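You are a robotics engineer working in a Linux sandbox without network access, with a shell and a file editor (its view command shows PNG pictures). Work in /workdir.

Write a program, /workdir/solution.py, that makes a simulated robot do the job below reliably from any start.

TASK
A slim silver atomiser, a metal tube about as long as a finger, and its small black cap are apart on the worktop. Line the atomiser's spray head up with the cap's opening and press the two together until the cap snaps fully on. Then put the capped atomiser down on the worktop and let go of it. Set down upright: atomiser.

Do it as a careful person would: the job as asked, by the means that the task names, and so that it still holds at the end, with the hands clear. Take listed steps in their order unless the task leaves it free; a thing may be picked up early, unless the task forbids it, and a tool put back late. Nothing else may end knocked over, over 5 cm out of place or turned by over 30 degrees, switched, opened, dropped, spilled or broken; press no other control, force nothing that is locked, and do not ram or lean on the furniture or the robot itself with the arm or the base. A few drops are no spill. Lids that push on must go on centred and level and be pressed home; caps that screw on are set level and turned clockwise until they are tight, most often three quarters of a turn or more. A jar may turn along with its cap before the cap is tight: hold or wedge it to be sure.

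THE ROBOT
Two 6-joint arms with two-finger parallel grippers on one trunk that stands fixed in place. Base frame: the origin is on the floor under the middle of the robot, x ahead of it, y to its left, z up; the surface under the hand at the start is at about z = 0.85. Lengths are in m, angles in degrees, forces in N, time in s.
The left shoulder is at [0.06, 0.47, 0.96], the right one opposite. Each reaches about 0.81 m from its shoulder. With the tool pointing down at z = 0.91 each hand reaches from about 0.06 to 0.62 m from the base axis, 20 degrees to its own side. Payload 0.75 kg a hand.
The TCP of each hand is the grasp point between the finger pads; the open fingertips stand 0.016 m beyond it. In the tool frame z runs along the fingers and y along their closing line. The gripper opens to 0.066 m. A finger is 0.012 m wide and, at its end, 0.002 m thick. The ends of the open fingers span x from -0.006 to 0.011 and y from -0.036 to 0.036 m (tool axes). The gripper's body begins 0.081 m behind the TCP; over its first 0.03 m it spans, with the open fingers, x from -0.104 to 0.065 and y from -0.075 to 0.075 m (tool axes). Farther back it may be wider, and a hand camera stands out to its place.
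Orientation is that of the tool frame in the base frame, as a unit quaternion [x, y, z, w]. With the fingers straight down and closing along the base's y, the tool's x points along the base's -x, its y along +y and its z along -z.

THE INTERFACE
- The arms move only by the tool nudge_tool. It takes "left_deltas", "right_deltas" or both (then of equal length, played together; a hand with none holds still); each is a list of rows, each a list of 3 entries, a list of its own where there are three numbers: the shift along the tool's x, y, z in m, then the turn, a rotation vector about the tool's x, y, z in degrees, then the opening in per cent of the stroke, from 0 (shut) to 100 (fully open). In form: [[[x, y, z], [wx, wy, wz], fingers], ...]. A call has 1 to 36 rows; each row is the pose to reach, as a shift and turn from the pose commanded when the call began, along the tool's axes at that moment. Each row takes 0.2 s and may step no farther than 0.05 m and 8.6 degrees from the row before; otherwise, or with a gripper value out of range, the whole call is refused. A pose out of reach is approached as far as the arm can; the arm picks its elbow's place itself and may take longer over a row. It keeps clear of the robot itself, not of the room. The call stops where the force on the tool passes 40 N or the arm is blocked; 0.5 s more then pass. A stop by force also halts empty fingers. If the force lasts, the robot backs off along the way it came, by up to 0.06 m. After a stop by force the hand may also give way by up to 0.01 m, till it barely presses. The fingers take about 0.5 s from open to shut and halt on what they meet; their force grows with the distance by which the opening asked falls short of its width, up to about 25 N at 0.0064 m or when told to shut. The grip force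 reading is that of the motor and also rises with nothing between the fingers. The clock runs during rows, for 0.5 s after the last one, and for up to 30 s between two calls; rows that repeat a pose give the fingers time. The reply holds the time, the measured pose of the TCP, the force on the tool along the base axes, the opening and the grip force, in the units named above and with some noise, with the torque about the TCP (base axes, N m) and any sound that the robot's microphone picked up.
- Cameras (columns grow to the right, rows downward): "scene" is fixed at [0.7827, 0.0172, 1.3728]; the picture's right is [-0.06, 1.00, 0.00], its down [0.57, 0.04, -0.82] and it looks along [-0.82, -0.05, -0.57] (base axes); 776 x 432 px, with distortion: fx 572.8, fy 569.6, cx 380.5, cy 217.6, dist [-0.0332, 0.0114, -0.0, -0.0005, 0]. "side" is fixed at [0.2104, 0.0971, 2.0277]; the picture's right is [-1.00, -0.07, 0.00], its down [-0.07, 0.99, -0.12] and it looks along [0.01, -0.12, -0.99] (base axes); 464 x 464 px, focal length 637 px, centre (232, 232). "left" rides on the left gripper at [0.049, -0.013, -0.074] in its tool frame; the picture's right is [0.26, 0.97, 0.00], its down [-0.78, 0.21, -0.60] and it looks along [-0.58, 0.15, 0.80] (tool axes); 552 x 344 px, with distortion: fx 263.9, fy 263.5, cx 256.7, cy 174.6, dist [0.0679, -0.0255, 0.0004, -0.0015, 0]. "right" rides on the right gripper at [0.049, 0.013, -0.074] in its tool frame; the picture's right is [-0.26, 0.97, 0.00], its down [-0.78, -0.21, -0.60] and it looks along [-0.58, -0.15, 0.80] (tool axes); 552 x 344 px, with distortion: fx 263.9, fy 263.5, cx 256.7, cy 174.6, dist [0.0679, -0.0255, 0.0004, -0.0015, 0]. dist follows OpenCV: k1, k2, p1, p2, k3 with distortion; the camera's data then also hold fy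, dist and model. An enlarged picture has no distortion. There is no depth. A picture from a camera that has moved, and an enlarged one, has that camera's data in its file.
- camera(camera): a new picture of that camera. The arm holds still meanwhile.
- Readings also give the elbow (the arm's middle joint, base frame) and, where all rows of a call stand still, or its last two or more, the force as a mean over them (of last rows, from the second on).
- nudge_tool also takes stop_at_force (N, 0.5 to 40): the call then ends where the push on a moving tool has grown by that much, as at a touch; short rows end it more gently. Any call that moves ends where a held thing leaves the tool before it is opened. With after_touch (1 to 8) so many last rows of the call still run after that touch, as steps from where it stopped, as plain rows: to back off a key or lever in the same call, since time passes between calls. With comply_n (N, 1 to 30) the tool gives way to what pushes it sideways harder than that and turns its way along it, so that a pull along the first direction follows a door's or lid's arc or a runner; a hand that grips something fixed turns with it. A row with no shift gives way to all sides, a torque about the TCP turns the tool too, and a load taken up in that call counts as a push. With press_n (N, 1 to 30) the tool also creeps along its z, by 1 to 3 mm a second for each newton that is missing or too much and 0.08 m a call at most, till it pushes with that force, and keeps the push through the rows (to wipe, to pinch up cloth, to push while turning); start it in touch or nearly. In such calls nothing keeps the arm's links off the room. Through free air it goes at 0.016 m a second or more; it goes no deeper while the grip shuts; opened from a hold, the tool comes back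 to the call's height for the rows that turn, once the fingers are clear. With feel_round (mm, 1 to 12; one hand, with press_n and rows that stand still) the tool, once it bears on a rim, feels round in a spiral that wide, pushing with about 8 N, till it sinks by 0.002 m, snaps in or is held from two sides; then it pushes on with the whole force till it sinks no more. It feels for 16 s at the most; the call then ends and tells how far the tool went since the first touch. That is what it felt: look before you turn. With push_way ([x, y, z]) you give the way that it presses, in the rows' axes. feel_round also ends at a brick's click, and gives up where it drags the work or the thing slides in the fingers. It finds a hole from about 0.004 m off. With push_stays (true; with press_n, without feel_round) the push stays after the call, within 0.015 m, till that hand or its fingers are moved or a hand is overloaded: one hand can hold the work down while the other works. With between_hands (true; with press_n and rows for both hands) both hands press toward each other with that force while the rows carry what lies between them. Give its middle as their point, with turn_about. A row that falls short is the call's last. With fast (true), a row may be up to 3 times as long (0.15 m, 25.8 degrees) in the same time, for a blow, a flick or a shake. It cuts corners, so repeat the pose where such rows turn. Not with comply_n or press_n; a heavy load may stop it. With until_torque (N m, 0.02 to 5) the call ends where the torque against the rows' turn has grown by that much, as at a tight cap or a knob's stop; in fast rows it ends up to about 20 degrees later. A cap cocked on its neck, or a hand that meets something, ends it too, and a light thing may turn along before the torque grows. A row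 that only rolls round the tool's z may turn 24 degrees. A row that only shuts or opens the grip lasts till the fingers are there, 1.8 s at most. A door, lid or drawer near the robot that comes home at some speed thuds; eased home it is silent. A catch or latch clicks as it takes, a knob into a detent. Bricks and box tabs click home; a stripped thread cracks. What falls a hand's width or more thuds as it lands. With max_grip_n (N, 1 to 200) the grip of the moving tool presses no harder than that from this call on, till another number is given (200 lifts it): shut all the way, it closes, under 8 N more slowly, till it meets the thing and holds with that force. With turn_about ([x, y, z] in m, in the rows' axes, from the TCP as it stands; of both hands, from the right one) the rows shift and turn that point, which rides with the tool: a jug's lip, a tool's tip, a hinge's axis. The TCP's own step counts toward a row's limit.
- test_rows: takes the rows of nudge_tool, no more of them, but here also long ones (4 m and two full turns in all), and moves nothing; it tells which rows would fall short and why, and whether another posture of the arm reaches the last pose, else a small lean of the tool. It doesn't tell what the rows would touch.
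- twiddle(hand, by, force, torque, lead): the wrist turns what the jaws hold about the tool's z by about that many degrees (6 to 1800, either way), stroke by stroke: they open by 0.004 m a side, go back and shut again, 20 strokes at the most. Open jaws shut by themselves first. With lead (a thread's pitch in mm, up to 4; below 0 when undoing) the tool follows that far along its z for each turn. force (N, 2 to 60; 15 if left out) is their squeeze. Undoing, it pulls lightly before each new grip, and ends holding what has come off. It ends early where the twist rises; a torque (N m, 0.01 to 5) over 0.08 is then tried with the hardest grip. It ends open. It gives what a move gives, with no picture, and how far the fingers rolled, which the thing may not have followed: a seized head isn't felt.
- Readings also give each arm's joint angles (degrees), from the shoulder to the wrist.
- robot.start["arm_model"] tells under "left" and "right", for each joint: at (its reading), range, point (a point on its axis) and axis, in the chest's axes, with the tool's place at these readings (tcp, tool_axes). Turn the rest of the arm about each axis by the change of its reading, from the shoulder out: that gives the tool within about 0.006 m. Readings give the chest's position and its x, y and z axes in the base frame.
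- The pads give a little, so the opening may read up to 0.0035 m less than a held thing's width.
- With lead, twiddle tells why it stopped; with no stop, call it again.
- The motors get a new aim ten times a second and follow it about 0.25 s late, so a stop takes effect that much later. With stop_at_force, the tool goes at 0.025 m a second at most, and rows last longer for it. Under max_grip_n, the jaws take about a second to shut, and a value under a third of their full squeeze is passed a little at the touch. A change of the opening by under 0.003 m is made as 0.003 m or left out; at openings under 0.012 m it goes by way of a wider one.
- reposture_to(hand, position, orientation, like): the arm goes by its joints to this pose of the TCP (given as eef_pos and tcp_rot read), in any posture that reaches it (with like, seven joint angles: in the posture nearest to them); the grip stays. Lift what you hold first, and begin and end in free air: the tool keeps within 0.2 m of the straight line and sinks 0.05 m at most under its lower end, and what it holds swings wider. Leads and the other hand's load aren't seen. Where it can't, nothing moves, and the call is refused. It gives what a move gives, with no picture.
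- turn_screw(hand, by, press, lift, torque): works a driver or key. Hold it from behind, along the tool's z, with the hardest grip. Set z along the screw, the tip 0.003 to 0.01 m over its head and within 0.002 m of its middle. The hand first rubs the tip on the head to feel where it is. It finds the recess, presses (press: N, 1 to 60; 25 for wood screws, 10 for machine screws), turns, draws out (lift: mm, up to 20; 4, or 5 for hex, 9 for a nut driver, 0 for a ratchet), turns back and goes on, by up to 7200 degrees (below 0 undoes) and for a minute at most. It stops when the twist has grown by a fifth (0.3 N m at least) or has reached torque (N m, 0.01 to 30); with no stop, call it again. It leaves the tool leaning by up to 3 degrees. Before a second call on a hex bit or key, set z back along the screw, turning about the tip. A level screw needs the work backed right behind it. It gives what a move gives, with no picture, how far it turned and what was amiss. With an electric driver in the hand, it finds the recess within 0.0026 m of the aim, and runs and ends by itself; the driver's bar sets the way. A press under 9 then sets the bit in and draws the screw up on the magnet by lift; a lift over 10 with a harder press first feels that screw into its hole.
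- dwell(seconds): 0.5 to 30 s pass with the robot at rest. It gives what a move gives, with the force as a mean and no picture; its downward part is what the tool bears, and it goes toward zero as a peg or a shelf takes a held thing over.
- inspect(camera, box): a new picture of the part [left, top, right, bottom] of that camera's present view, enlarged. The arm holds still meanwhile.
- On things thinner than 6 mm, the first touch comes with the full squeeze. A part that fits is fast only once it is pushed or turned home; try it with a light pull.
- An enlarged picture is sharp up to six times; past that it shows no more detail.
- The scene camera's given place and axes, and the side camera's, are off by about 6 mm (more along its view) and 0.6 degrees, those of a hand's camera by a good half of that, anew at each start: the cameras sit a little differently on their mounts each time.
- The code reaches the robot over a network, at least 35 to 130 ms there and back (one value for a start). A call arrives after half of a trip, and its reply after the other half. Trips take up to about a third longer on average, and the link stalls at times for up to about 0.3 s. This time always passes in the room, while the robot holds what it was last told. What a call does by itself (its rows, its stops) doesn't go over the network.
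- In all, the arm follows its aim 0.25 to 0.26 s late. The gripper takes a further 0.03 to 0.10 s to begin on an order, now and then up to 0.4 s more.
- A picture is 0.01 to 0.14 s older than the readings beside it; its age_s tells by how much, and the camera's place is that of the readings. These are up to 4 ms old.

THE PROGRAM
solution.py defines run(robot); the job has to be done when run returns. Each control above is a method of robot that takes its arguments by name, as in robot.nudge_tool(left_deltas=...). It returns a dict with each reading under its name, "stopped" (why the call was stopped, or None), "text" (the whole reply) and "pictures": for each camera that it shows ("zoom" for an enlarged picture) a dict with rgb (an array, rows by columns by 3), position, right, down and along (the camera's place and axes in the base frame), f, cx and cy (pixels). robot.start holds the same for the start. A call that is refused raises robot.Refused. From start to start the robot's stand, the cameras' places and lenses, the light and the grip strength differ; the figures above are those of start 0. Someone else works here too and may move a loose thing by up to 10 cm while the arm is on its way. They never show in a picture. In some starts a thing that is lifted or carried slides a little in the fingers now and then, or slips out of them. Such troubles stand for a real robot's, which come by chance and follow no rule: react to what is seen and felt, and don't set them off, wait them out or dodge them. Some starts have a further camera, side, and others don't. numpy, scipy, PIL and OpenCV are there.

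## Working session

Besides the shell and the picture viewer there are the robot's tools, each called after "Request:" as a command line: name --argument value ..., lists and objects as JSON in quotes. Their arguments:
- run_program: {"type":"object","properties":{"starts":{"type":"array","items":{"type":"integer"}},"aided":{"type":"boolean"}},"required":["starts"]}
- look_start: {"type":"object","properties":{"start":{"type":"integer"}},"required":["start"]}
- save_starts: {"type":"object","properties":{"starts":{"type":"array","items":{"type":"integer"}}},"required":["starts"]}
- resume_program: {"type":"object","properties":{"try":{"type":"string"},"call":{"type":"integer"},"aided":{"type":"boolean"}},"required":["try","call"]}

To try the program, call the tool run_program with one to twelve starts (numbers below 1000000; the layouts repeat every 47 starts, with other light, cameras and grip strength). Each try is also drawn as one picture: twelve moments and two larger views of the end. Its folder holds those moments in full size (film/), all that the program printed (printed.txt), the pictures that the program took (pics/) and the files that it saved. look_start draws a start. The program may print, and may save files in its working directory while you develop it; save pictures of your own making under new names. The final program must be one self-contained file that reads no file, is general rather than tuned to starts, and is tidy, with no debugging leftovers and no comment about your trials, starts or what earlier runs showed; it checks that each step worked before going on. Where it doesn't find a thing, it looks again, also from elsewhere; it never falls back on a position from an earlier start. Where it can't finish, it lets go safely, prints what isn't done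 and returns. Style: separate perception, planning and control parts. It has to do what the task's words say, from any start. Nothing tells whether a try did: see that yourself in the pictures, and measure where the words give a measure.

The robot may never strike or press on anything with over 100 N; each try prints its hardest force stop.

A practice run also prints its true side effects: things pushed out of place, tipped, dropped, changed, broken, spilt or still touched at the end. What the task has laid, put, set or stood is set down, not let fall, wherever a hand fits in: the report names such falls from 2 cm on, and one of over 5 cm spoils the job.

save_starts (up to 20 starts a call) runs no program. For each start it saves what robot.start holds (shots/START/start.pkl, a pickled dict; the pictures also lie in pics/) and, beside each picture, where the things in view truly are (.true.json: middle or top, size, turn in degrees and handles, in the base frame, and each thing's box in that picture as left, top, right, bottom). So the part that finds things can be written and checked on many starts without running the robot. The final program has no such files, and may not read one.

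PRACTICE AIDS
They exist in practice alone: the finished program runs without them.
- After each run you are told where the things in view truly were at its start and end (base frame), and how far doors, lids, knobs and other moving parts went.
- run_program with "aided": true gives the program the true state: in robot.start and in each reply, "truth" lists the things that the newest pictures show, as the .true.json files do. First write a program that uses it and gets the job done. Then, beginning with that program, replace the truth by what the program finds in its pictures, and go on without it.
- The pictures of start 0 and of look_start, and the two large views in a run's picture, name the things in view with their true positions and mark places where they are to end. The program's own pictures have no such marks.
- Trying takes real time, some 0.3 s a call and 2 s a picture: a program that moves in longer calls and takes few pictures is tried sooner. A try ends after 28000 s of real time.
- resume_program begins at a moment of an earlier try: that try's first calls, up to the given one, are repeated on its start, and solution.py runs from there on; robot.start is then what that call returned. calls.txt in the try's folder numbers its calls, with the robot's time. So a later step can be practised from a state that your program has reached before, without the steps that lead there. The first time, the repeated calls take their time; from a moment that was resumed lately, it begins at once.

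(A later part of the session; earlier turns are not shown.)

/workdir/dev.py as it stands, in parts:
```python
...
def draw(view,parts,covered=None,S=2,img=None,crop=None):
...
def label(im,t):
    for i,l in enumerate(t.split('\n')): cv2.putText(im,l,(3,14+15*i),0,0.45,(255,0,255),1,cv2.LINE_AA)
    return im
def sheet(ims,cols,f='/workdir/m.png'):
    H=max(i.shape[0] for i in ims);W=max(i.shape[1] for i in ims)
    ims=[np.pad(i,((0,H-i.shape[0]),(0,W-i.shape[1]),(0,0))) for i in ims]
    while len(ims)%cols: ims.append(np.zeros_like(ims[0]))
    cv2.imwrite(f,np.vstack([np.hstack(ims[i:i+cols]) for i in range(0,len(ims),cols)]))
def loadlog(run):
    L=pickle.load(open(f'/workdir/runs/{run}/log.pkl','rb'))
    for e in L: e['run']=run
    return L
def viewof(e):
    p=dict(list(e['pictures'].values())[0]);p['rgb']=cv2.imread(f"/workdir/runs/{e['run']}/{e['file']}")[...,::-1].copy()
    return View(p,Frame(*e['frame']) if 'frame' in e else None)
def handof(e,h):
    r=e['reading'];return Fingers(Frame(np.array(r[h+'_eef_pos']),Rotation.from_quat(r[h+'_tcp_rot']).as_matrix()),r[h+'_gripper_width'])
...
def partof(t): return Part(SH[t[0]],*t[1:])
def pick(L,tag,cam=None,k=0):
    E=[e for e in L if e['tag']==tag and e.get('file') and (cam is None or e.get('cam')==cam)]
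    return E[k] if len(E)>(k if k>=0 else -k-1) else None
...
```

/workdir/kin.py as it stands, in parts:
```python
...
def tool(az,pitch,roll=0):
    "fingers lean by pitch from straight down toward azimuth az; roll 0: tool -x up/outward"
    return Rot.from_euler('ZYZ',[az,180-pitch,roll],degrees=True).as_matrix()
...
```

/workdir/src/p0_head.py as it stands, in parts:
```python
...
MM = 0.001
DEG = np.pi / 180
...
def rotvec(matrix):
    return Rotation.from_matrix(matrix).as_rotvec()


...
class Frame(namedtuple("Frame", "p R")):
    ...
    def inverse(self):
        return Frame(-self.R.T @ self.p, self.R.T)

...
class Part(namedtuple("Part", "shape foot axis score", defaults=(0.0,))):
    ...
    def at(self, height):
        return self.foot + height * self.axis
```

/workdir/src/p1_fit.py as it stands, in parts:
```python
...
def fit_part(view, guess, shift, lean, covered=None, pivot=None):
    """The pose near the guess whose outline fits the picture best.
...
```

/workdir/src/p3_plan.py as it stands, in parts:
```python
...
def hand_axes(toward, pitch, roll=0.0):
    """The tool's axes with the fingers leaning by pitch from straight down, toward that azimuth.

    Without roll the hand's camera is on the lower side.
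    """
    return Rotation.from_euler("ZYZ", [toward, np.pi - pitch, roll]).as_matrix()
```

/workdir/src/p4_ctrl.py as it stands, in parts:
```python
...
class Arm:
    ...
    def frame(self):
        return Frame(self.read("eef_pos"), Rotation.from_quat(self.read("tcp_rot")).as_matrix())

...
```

View /workdir/m.png

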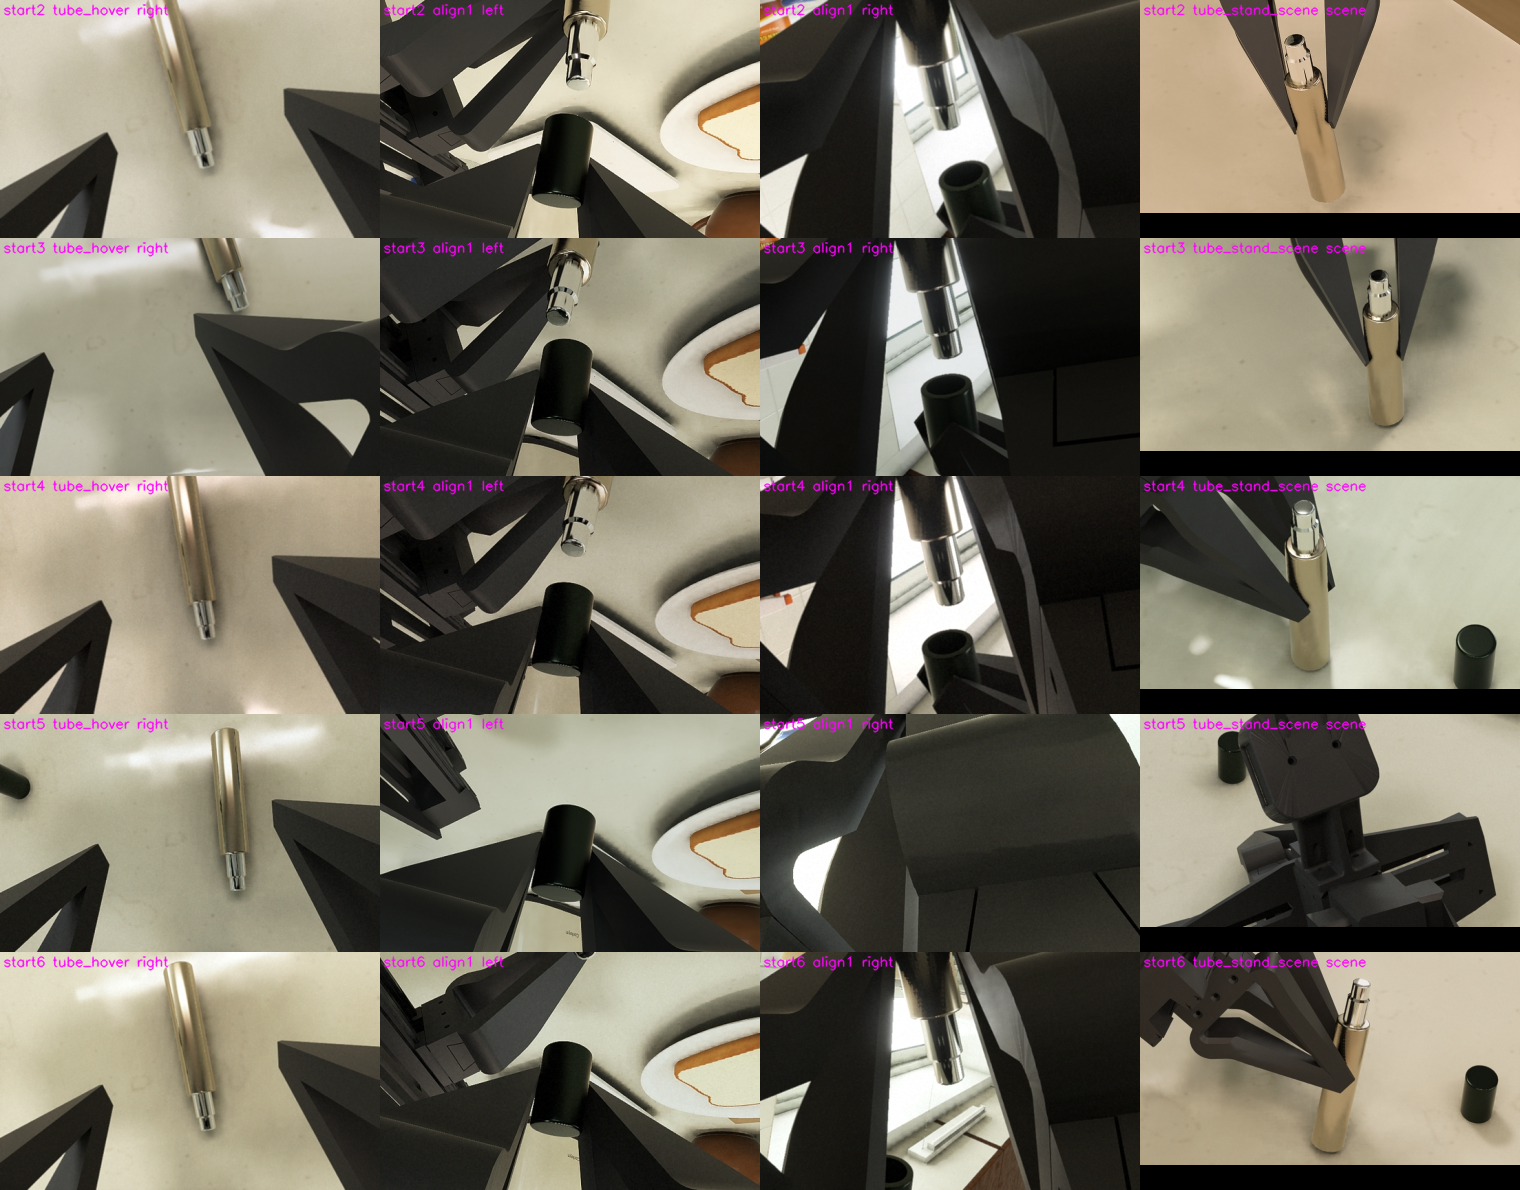

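```bash
cd /workdir; cat > e15.py <<'EOF'
from dev import *
from multiprocessing import Pool
RUNS=['016_start2']+['017_start%d'%s for s in (3,4,6,7,8,13,20)]
def cover(e,v): 
    f=handof(e,e['cam']);return lambda p:f.cover(p,v.frame.p)
def inhand(e,v,g,pivot,s=1):
    y=handof(e,e['cam']).tool.R[:,1];n=np.cross(g.axis,y)
    return fit_part(v,g,[g.axis*6*MM*s,n*3*MM*s,y*0.5*MM],[n*6*DEG*s,y*0.7*DEG],cover(e,v),pivot)
def job(a):
    run,tag,cam,k=a;L=loadlog(run);e=pick(L,tag,cam,k);v=viewof(e);g=partof(e['note']['tube']);c=cover(e,v) if cam!='scene' else None;t=time.time()
    T=handof(e,cam).tool if cam!='scene' else None
    if tag=='tube_hover': f=[fit_part(v,g,np.diag([12,12,6])*MM,[[0,5*DEG,0],[0,0,3*DEG]],c)];txt=np.round((f[0].middle-g.middle)*1000,1)
    elif cam=='scene': f=[fit_part(v,g,np.eye(3)*8*MM,np.eye(3)[:2]*4*DEG)];txt=np.round(f[0].axis[:2]/DEG,1)
    elif cam=='right':
        f=[inhand(e,v,g,0.042)];h=T.inverse()@f[0];txt=np.r_[np.round(h.at(0.086)*1000,1),round(np.degrees(np.arctan2(-h.axis[0],-h.axis[2])),1)]
        if 'align' in tag: f.append(fit_part(v,partof(e['note']['cap']),np.eye(3)*6*MM,np.eye(3)[:2]*3*DEG,c,0))
    else:
        f=[fit_part(v,g,np.eye(3)*6*MM,np.eye(3)[:2]*3*DEG,c,0.08),inhand(e,v,partof(e['note']['cap']),0.015,0.4)];txt=''
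    if len(f)>1: txt=f"{txt}\n{np.round((f[1].foot-f[0].at(0.086))*1000,1)}"
    return label(draw(v,f,c,crop=260),f"{run[9:]} {tag} {[round(p.score,2) for p in f]} {time.time()-t:.1f}s\n{txt}")
if __name__=='__main__':
    S=eval(sys.argv[1]);runs=RUNS[eval(sys.argv[2])] if len(sys.argv)>2 else RUNS
    with Pool(2) as P: ims=P.map(job,[(r,*s) for r in runs for s in S])
    sheet(ims,6)
EOF
time python3 e15.py "[('tube_hover','right',1),('tube_lift','right',0),('tube_stand','right',0),('align1','right',0),('align1','left',0),('tube_stand_scene','scene',0)]" "slice(0,5)"
```

```text
real	0m8.333s
user	0m15.410s
sys	0m0.327s
```

View /workdir/m.png

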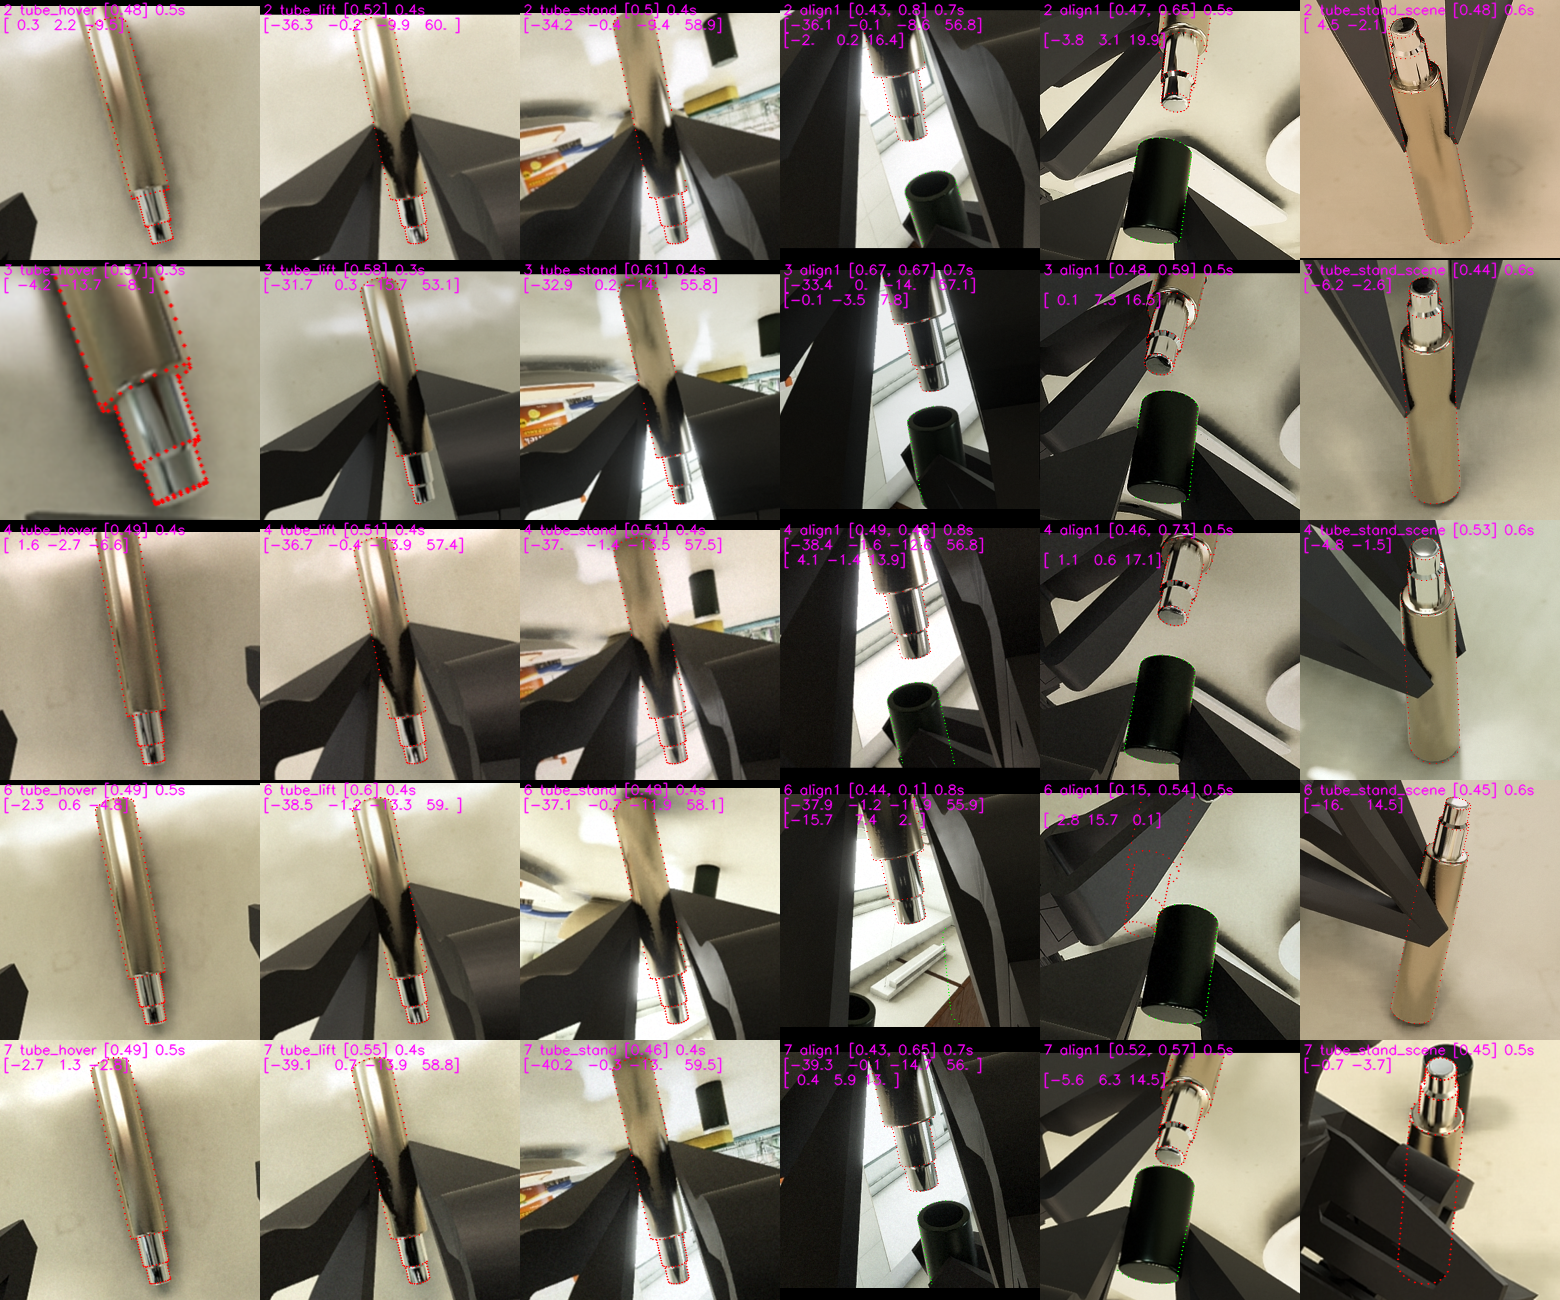

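```bash
cd /workdir; cat > e16.py <<'EOF'
from dev import *
for s in (3,4,6,7,8,13,20):
    L=loadlog('017_start%d'%s)
    e=[e for e in L if e['tag']=='tube_lift' and 'ctl' in e][-1];c=e['ctl']
    F=handof(e,'right').tool
    print(s,'n',c['n'],'q0',np.round(np.degrees(c['q0'])),'q',np.round(np.degrees(c['q'])),'qc',np.round(np.degrees(c['qc'])),'roterr',np.round(np.degrees(rotvec(F.R@hand_axes(55*DEG,60*DEG).T)),1),e['reading']['right_joint angles'],round(e['reading']['t']-L[L.index(e)-1]['reading']['t'],1) if 0 else '')
EOF
python3 e16.py
```

```text
3 n 20 q0 [  57.   23.   93.  -33.   51. -105.] q [ 46.  21. 111. -33. -14.  28.] qc [ 46.  20. 111. -31. -14.  26.] roterr [-0.1 -0.1  0.3] [46.4, 21.5, 0.0, 110.6, -33.3, -13.9, 28.0] 
4 n 20 q0 [ 62.  20.  99. -36.  51. -97.] q [ 51.  18. 117. -14. -15.  11.] qc [ 51.  17. 118. -14. -16.  11.] roterr [-0.1 -0.2  0.2] [51.0, 17.6, 0.0, 116.8, -14.4, -14.7, 11.5] 
6 n 20 q0 [  59.   32.   78.  -31.   57. -107.] q [ 51.  28.  96. -19.   2.  -3.] qc [ 50.  27. 100. -31.  -9.  28.] roterr [-16.2 -11.6   8.2] [51.3, 28.4, 0.0, 96.2, -14.8, 1.6, -7.6] 
7 n 20 q0 [  62.   41.   62.  -31.   65. -108.] q [ 54.  34.  88. -23.  -2.  23.] qc [ 54.  33.  89. -24.  -3.  24.] roterr [ 0.3  0.2 -0.2] [53.9, 33.9, 0.0, 88.2, -23.4, -2.3, 23.2] 
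8 n 20 q0 [  64.   27.   86.  -32.   57. -100.] q [ 55.  23. 107.  -0. -11.   1.] qc [ 55.  22. 108.   1. -11.  -1.] roterr [ 0.4  0.3 -0.1] [55.1, 23.2, 0.0, 107.3, 0.0, -10.6, 0.5] 
13 n 20 q0 [  64.   27.   87.  -33.   57. -100.] q [ 55.  23. 107.  -1. -11.   1.] qc [ 55.  22. 108.   1. -11.  -1.] roterr [0.  0.2 0.1] [54.9, 23.4, 0.0, 107.4, -1.1, -10.7, 1.2] 
20 n 20 q0 [  58.   31.   79.  -30.   55. -108.] q [ 50.  28. 100. -30.  -9.  27.] qc [ 50.  27. 100. -32.  -9.  29.] roterr [ 0.1  0.1 -0.5] [49.7, 27.7, 0.0, 99.8, -30.2, -8.6, 27.6] 
```

```bash
cd /workdir; ls; wc -l src/*.py harness.py probe.py dev.py; cat src/p0_head.py
```

```text
dev.py
e1.py
e10.py
e11.py
e12.py
e13.py
e14.py
e15.py
e16.py
e2.py
e3.py
e4.py
e5.py
e6.py
e7.py
e8.py
e9.py
fingers.pkl
harness.py
kin.py
last.sh
lg.py
lib0.py
m.png
m0.png
m1.png
m2.png
mont.py
pics
plot.py
probe.py
runs
shots
solution.py
src
start0
tab.py
  102 src/p0_head.py
  224 src/p1_fit.py
   92 src/p2_hand.py
   53 src/p3_plan.py
  120 src/p4_ctrl.py
   44 harness.py
   87 probe.py
   43 dev.py
  765 total
"""Cap a slim atomiser with two hands and stand it upright on the worktop.

One hand takes the tube and holds it upright with its foot on the worktop. The other takes the cap,
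centres it over the spray head under both hand cameras and presses it home. The capped tube is then
lifted, put down and let go. All lengths are in metres, all forces in newtons.
"""
from collections import namedtuple

import cv2
import numpy as np
from scipy.spatial.transform import Rotation

MM = 0.001
DEG = np.pi / 180
UP = np.array([0.0, 0.0, 1.0])
TABLE_Z = 0.85

# The parts as stacks of cylinders (radius, from, to) along their axes. The tube's axis runs from its
# foot to its head, the cap's from its opening to its closed end.
RADIUS = 7.75 * MM
SHOULDER = 66.3 * MM
TUBE_LENGTH = 86 * MM
CAP_LENGTH = 25 * MM
BORE = 6.2 * MM
Shape = namedtuple("Shape", "name sections black")
TUBE = Shape("atomiser", ((RADIUS, 0, SHOULDER), (5.4 * MM, SHOULDER, 78.5 * MM), (4.45 * MM, 78.5 * MM, TUBE_LENGTH)), False)
CAP = Shape("cap", ((RADIUS, 0, CAP_LENGTH),), True)
CAPPED = Shape("capped atomiser", ((RADIUS, 0, SHOULDER), (RADIUS, SHOULDER, SHOULDER + CAP_LENGTH)), False)


# ======================================================================================= geometry

def unit(v):
    return np.asarray(v, float) / np.linalg.norm(v, axis=-1, keepdims=True)


def level(v):
    """The horizontal part of a vector."""
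    return np.array([v[0], v[1], 0.0])


def azimuth(v):
    return np.arctan2(v[1], v[0])


def heading(angle):
    return np.array([np.cos(angle), np.sin(angle), 0.0])


def angle_between(a, b):
    return np.arctan2(np.linalg.norm(np.cross(a, b)), np.dot(a, b))


def turn(rotvec):
    return cv2.Rodrigues(np.asarray(rotvec, float))[0]


def rotvec(matrix):
    return Rotation.from_matrix(matrix).as_rotvec()


def turn_onto(a, b):
    """The smallest rotation that takes direction a to direction b."""
    normal = np.cross(a, b)
    return turn(normal / (np.linalg.norm(normal) + 1e-12) * angle_between(a, b))


class Frame(namedtuple("Frame", "p R")):
    """A place and the matrix of its axes."""

    def __matmul__(self, other):
        if isinstance(other, Part):
            return other._replace(foot=self.p + self.R @ other.foot, axis=self.R @ other.axis)
        return Frame(self.p + self.R @ other.p, self.R @ other.R)

    def inverse(self):
        return Frame(-self.R.T @ self.p, self.R.T)

    def shifted(self, by):
        return Frame(self.p + by, self.R)

    def turned(self, rotation, about):
        return Frame(about + rotation @ (self.p - about), rotation @ self.R)


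class Part(namedtuple("Part", "shape foot axis score", defaults=(0.0,))):
    """A shape in a pose, and how well a picture bore that out (0 to 1)."""

    @property
    def length(self):
        return self.shape.sections[-1][2]

    @property
    def middle(self):
        return self.at(self.length / 2)

    @property
    def standing(self):
        return abs(self.axis[2]) > 0.7

    def at(self, height):
        return self.foot + height * self.axis
```

```bash
cd /workdir; cat src/p1_fit.py src/p2_hand.py
```

```text
# ===================================================================================== perception

class View:
    """A picture with its camera."""

    def __init__(self, picture, frame=None):
        self.rgb = np.ascontiguousarray(picture["rgb"])
        self.frame = frame or self.given_frame(picture)
        self.focal = np.array([picture["f"], picture.get("fy", picture["f"])], float)
        self.centre = np.array([picture["cx"], picture["cy"]], float)
        self.dist = [float(k) for k in picture.get("dist", [0] * 5)]
        self.size = np.array(self.rgb.shape[1::-1])

    @staticmethod
    def given_frame(picture):
        axes = np.array([picture["right"], picture["down"], picture["along"]], float).T
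        return Frame(np.array(picture["position"], float), Rotation.from_matrix(axes).as_matrix())

    def pixels(self, x, y, z):
        """Columns and rows of points given in the camera's frame."""
        z = np.maximum(z, 0.005)
        x, y = x / z, y / z
        if any(self.dist):
            k1, k2, p1, p2 = self.dist[:4]
            r2 = np.minimum(x * x + y * y, 2.0)
            scale = 1 + r2 * (k1 + k2 * r2) + 2 * (p1 * y + p2 * x)
            x, y = x * scale + p2 * r2, y * scale + p1 * r2
        return x * float(self.focal[0]) + float(self.centre[0]), y * float(self.focal[1]) + float(self.centre[1])

    def project(self, points):
        local = (np.asarray(points) - self.frame.p) @ self.frame.R
        return np.stack(self.pixels(local[..., 0], local[..., 1], local[..., 2]), axis=-1)

    def shows(self, points, margin=0):
        uv = self.project(points)
        ahead = (np.asarray(points) - self.frame.p) @ self.frame.R[:, 2] > 0.01
        return ahead & np.all((uv >= margin) & (uv <= self.size - 1 - margin), axis=-1)

    def scale_at(self, point):
        """Pixels per metre."""
        return self.focal[0] / max((point - self.frame.p) @ self.frame.R[:, 2], 0.02)


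class EdgeMap:
    """For each direction, how clearly a sharp edge with that normal runs through each pixel (0 to 1).

    Faint edges count almost as much as strong ones, soft shading does not count. With dark_inside,
    only edges count that get brighter along the normal.
    """

    BINS = 12

    def __init__(self, view, box, dark_inside):
        low = np.clip(np.floor(box[0]), 0, view.size - 16).astype(int)
        high = np.clip(np.ceil(box[1]), low + 16, view.size).astype(int)
        self.low = low
        image = view.rgb[low[1]:high[1], low[0]:high[0]].astype(np.float32)
        grey = image.mean(axis=2)
        colour = np.dstack([grey, 0.5 * (image[..., 0] - image[..., 2])])
        along_normal, against_normal = [], []
        y, x = np.mgrid[-7:8, -7:8].astype(np.float32)
        for angle in np.arange(self.BINS) * np.pi / self.BINS:
            n, t = x * np.cos(angle) + y * np.sin(angle), y * np.cos(angle) - x * np.sin(angle)
            fine, wide = (n * np.exp(-0.5 * (n / s) ** 2 - 0.5 * (t / 2.8) ** 2) for s in (0.9, 2.2))
            fine, wide = (cv2.filter2D(colour, -1, k / np.sum(k * n), borderType=cv2.BORDER_REPLICATE) for k in (fine, wide))
            slope = np.hypot(fine[..., 0], fine[..., 1])
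            sharp = np.maximum(slope - 0.8 * np.hypot(wide[..., 0], wide[..., 1]), 0)
            peak = cv2.dilate(sharp, ((np.abs(n) <= 2.1) & (np.abs(t) <= 0.71)).astype(np.uint8))
            floor = 0.35 + 5 * np.percentile(sharp, 65)
            strength = sharp ** 2 / (peak ** 2 + floor ** 2) * (0.75 + 0.25 * peak / (peak + 4))
            along_normal.append((strength, fine[..., 0] > 0, slope))
        strongest = np.max([slope for _, _, slope in along_normal], axis=0) + 1e-3
        planes = [(s * np.clip(slope / strongest * 2.2 - 0.6, 0, 1), rising) for s, rising, slope in along_normal]
        if dark_inside:
            self.planes = [s * rising for s, rising in planes] + [s * ~rising for s, rising in planes]
        else:
            self.planes = [s for s, _ in planes]
        self.planes = [np.pad(plane.astype(np.float32), 1) for plane in self.planes]
        self.spread(0)

    def spread(self, pixels):
        """Widen the edges, so that a rough pose already feels them."""
        planes = self.planes
        if pixels:
            disc = cv2.getStructuringElement(cv2.MORPH_ELLIPSE, (2 * int(pixels / 2 + 0.5) + 1,) * 2)
            planes = [cv2.GaussianBlur(cv2.dilate(plane, disc), (0, 0), pixels / 2) for plane in planes]
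            planes = [np.pad(plane[1:-1, 1:-1], 1) for plane in planes]
        self.stack = np.vstack(planes)

    def sample(self, u, v, normal):
        height, width = self.planes[0].shape
        index = np.rint(normal * (self.BINS / np.pi)).astype(np.int32) % len(self.planes)
        u = np.clip(u - float(self.low[0] - 1), 0, width - 1)
        v = np.clip(v - float(self.low[1] - 1), 0, height - 1) + index * height
        return cv2.remap(self.stack, u.astype(np.float32), v.astype(np.float32), cv2.INTER_LINEAR)


def search(edges, merit, dimensions, spreads, population=220, rounds=14):
    """Differential evolution from a unit normal prior, on ever sharper edges. Returns the best vector."""
    rng = np.random.default_rng(0)
    pool = rng.normal(size=(population * 8, dimensions))

    def value_of(x):
        return merit(x) - 0.006 * np.sum(x * x, axis=1)

    for spread in spreads:
        edges.spread(spread)
        value = value_of(pool)
        keep = np.argsort(-value)[:population]
        pool, value = pool[keep], value[keep]
        for _ in range(rounds if spread else 2 * rounds):
            elite = pool[rng.choice(np.argsort(-value)[:population // (4 if spread else 10)], population)]
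            step = rng.uniform(0.3, 0.9, (population, 1))
            trial = pool + step * (pool[rng.permutation(population)] - pool[rng.permutation(population)])
            trial += (elite - pool) * rng.uniform(0, 0.5 if spread else 1.0, (population, 1))
            trial_value = value_of(trial)
            better = trial_value > value
            pool[better], value[better] = trial[better], trial_value[better]
    return pool[np.argmax(value)]


def hidden_by(part, points, eye):
    """Which points the part covers, seen from the eye."""
    along = np.r_[np.arange(0.4, 12, 0.6), np.arange(12, 90, 2.5)] * MM
    probes = points[:, None] + unit(eye - points)[:, None] * along[:, None] - part.foot
    height = probes @ part.axis
    radius = np.linalg.norm(probes - height[..., None] * part.axis, axis=-1)
    inside = [(radius < r - 0.15 * MM) & (height > z0 + 0.1 * MM) & (height < z1 - 0.1 * MM) for r, z0, z1 in part.shape.sections]
    return np.any(inside, axis=(0, 2))


class Outline:
    """Sample points on the visible edges of a part, tied to the side that faces the camera."""

    def __init__(self, view, part, covered=None):
        self.view = view
        eye_height = (view.frame.p - part.foot) @ part.axis
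        sections = part.shape.sections
        rows = []
        for i, (r, z0, z1) in enumerate(sections):
            count = int(np.clip((z1 - z0) / (1.1 * MM), 6, 28))
            weight = 0.6 * np.sqrt((z1 - z0) / MM) * 4 / count
            for z in z0 + (np.arange(count) + 0.5) / count * (z1 - z0):
                rows += [(r, z, side, 0, side, weight) for side in (-1, 1)]
            for z, outward, neighbour in ((z0, -1, i - 1), (z1, 1, i + 1)):
                beyond = sections[neighbour][0] if 0 <= neighbour < len(sections) else 0
                if beyond > r or (beyond == r and outward < 0):
                    continue
                face_seen = (eye_height - z) * outward > 0 and beyond < r
                for k in np.linspace(-0.85, 0.85, 11):
                    if face_seen:
                        rows.append((r, z, 2 + k, 1, outward, 0.6))
                    if not (face_seen and part.shape.black):
                        rows.append((r, z, k, 1, outward, 0.3 if face_seen else 0.6))
        self.rows = np.array(rows, np.float32)
        points = self.points(part)
        keep = view.shows(points, 3) & ~hidden_by(part, points, view.frame.p)
        if covered is not None:
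            keep &= ~covered(points)
        self.share = self.rows[keep, 5].sum() / self.rows[:, 5].sum()
        self.rows = self.rows[keep]

    def _local(self, foot, axis):
        """Points, their tangents and outward directions in the camera's frame, each (3, poses, samples)."""
        camera = self.view.frame
        foot, axis = ((foot - camera.p) @ camera.R).astype(np.float32), (axis @ camera.R).astype(np.float32)
        toward = axis * np.sum(foot * axis, axis=1, keepdims=True) - foot
        distance = np.linalg.norm(toward, axis=1, keepdims=True)
        toward /= distance
        across = np.cross(axis, toward)
        foot, axis, toward, across = (v.T[:, :, None] for v in (foot, axis, toward, across))
        r, z, k, on_arc, outward, _ = self.rows.T
        limb = np.arccos(np.minimum(r / distance, 0.95))
        angle = np.where(k > 1, np.float32(np.pi) + (k - 2) * (np.float32(np.pi) - limb), k * limb)
        cos, sin = np.cos(angle), np.sin(angle)
        radial = cos * toward + sin * across
        tangent = np.where(on_arc > 0, (cos * across - sin * toward) * np.where(k > 1, outward, -outward), axis * outward)
        return foot + z * axis + r * radial, tangent

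    def points(self, part):
        local = self._local(part.foot[None], part.axis[None])[0][:, 0].T
        return self.view.frame.p + local @ self.view.frame.R.T

    def support(self, edges, foot, axis):
        """Per pose, the weighted share of the outline that lies on edges."""
        (x, y, z), (tx, ty, tz) = self._local(foot, axis)
        u, v = self.view.pixels(x, y, z)
        normal = np.arctan2(tx * z - x * tz, y * tz - ty * z)
        return edges.sample(u, v, normal) @ self.rows[:, 5] / self.rows[:, 5].sum()


def fit_part(view, guess, shift, lean, covered=None, pivot=None):
    """The pose near the guess whose outline fits the picture best.

    shift holds up to three displacements, lean up to two changes of the axis; each is one standard
    deviation of the guess's error. covered tells which points other things hide. The part leans about
    the height pivot on its axis.
    """
    shift, lean = np.reshape(shift, (-1, 3)), np.reshape(lean, (-1, 3))
    pivot = guess.length / 2 if pivot is None else pivot
    part = guess
    for narrowing in (1.0, 0.25):
        outline = Outline(view, part, covered)
        if outline.share < 0.15:
            return part._replace(score=0.0)
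        start = part

        def poses(x):
            axis = unit(start.axis + narrowing * x[:, len(shift):] @ lean)
            return start.at(pivot) + narrowing * x[:, :len(shift)] @ shift - pivot * axis, axis

        if narrowing == 1.0:
            scale = view.scale_at(guess.at(pivot))
            reach = scale * (np.linalg.norm(shift, axis=1).max() + 0.3 * guess.length * np.linalg.norm(lean))
            pixels = view.project(outline.points(part))
            edges = EdgeMap(view, (pixels.min(axis=0) - 3 * reach - 12, pixels.max(axis=0) + 3 * reach + 12), guess.shape.black)
        widest = np.clip(narrowing * reach / 4, 1.5, 12)
        spreads = [s for s in (widest, widest / 2, widest / 4) if s > 1.2] + [0]
        best = search(edges, lambda x: outline.support(edges, *poses(x)), len(shift) + len(lean), spreads)
        foot, axis = poses(best[None])
        part = Part(guess.shape, foot[0], axis[0], float(outline.support(edges, foot, axis)[0]))
    return part


class Fingers:
    """A hand's two fingers, each a wedge that narrows to its tip."""

    # In the tool's frame, with the fingers shut: the edges that the hand's camera sees against the background.
    EDGES = np.array([[14.5, 15.6, -14], [9.2, 0.2, 16], [-1.0, 0.1, 16], [-11.6, 2.9, -14]]) * MM

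    def __init__(self, tool, width):
        self.tool, self.width = tool, width

    def outline(self):
        """Points on the fingertips' edges and the edges' directions."""
        points, tangents = [], []
        for side in (1, -1):
            corners = (self.EDGES + [0, self.width / 2, 0]) * [1, side, 1]
            for a, b, count in zip(corners, corners[1:], (12, 8, 12)):
                points += [a + (b - a) * (k + 1) / (count + 1) for k in range(count)]
                tangents += [(a - b) * side] * count
        return self.tool.p + np.array(points) @ self.tool.R.T, np.array(tangents) @ self.tool.R.T

    def contain(self, points, margin):
        x, y, z = np.moveaxis((points - self.tool.p) @ self.tool.R, -1, 0)
        back, y = 16 * MM - z, np.abs(y) - self.width / 2
        return ((back > -margin) & (back < 0.12) & (x > -1 * MM - 0.35 * back - margin) & (x < 9.2 * MM + 0.18 * back + margin)
                & (y > 0.06 * back - margin) & (y < 1 * MM + 0.52 * back + margin))

    def cover(self, points, eye, margin=0.3 * MM):
        """Which points the fingers hide from the eye."""
        along = np.r_[np.arange(2, 20, 1), np.arange(20, 120, 2)] * MM
        return self.contain(points[:, None] + unit(eye - points)[:, None] * along[:, None], margin).any(axis=1)


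def find_mount_error(view, fingers):
    """How far a hand's camera sits from its given place, from where it sees its own fingertips; and the fit's score."""
    points, tangents = fingers.outline()
    pixels = view.project(points)
    edges = EdgeMap(view, (pixels.min(axis=0) - 40, pixels.max(axis=0) + 40), True)
    step = view.project(points + 0.01 * tangents) - pixels
    normal = np.arctan2(-step[:, 0], step[:, 1])
    spread = np.diag([3, 3, 6]) * MM @ view.frame.R.T

    def merit(x):
        seen = view.project(points - (x @ spread)[:, None])
        return edges.sample(seen[..., 0], seen[..., 1], normal).mean(axis=1)

    best = search(edges, merit, 3, (8, 4, 2, 0), population=120)
    return best @ spread, merit(best[None])[0]


class Camera:
    """A fixed camera, or with an arm the one on its hand."""

    def __init__(self, link, name, arm=None):
        self.link, self.name, self.arm = link, name, arm
        self.first = link.robot.start["pictures"][name]
        self.mount_error = np.zeros(3)
        if arm:
            self.mount = arm.frame.inverse() @ View.given_frame(self.first)

    def calibrate(self, picture):
        """Correct the mount by the fingertips. Tells whether they were seen clearly."""
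        error, score = find_mount_error(View(picture), self.arm.fingers)
        self.mount_error = error @ self.arm.frame.R
        return score > 0.5

    def corrected(self, frame):
        return frame.shifted(self.arm.frame.R @ self.mount_error) if self.arm else frame

    def view_of(self, picture):
        return View(picture, self.corrected(View.given_frame(picture)))

    @property
    def field(self):
        """Where things would show in a picture taken now."""
        return View(self.first, self.corrected(self.arm.frame @ self.mount) if self.arm else None)

    def picture(self):
        return self.view_of(self.link.call("camera", camera=self.name)["pictures"][self.name])

    def close_up(self, points, margin):
        """A view enlarged to the points and a margin around them."""
        field = self.field
        pixels = field.project(points)
        half = np.ptp(pixels, axis=0) / 2 + margin * field.scale_at(np.mean(points, axis=0))
        zoom = np.clip(np.min(field.size / 2 / half), 1, 6)
        if zoom < 1.15:
            return self.picture()
        half = field.size / 2 / zoom
        middle = np.clip((pixels.min(axis=0) + pixels.max(axis=0)) / 2, half, field.size - half)
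        box = [int(round(edge)) for edge in np.r_[middle - half, middle + half]]
        return self.view_of(self.link.call("inspect", camera=self.name, box=box)["pictures"]["zoom"])
```

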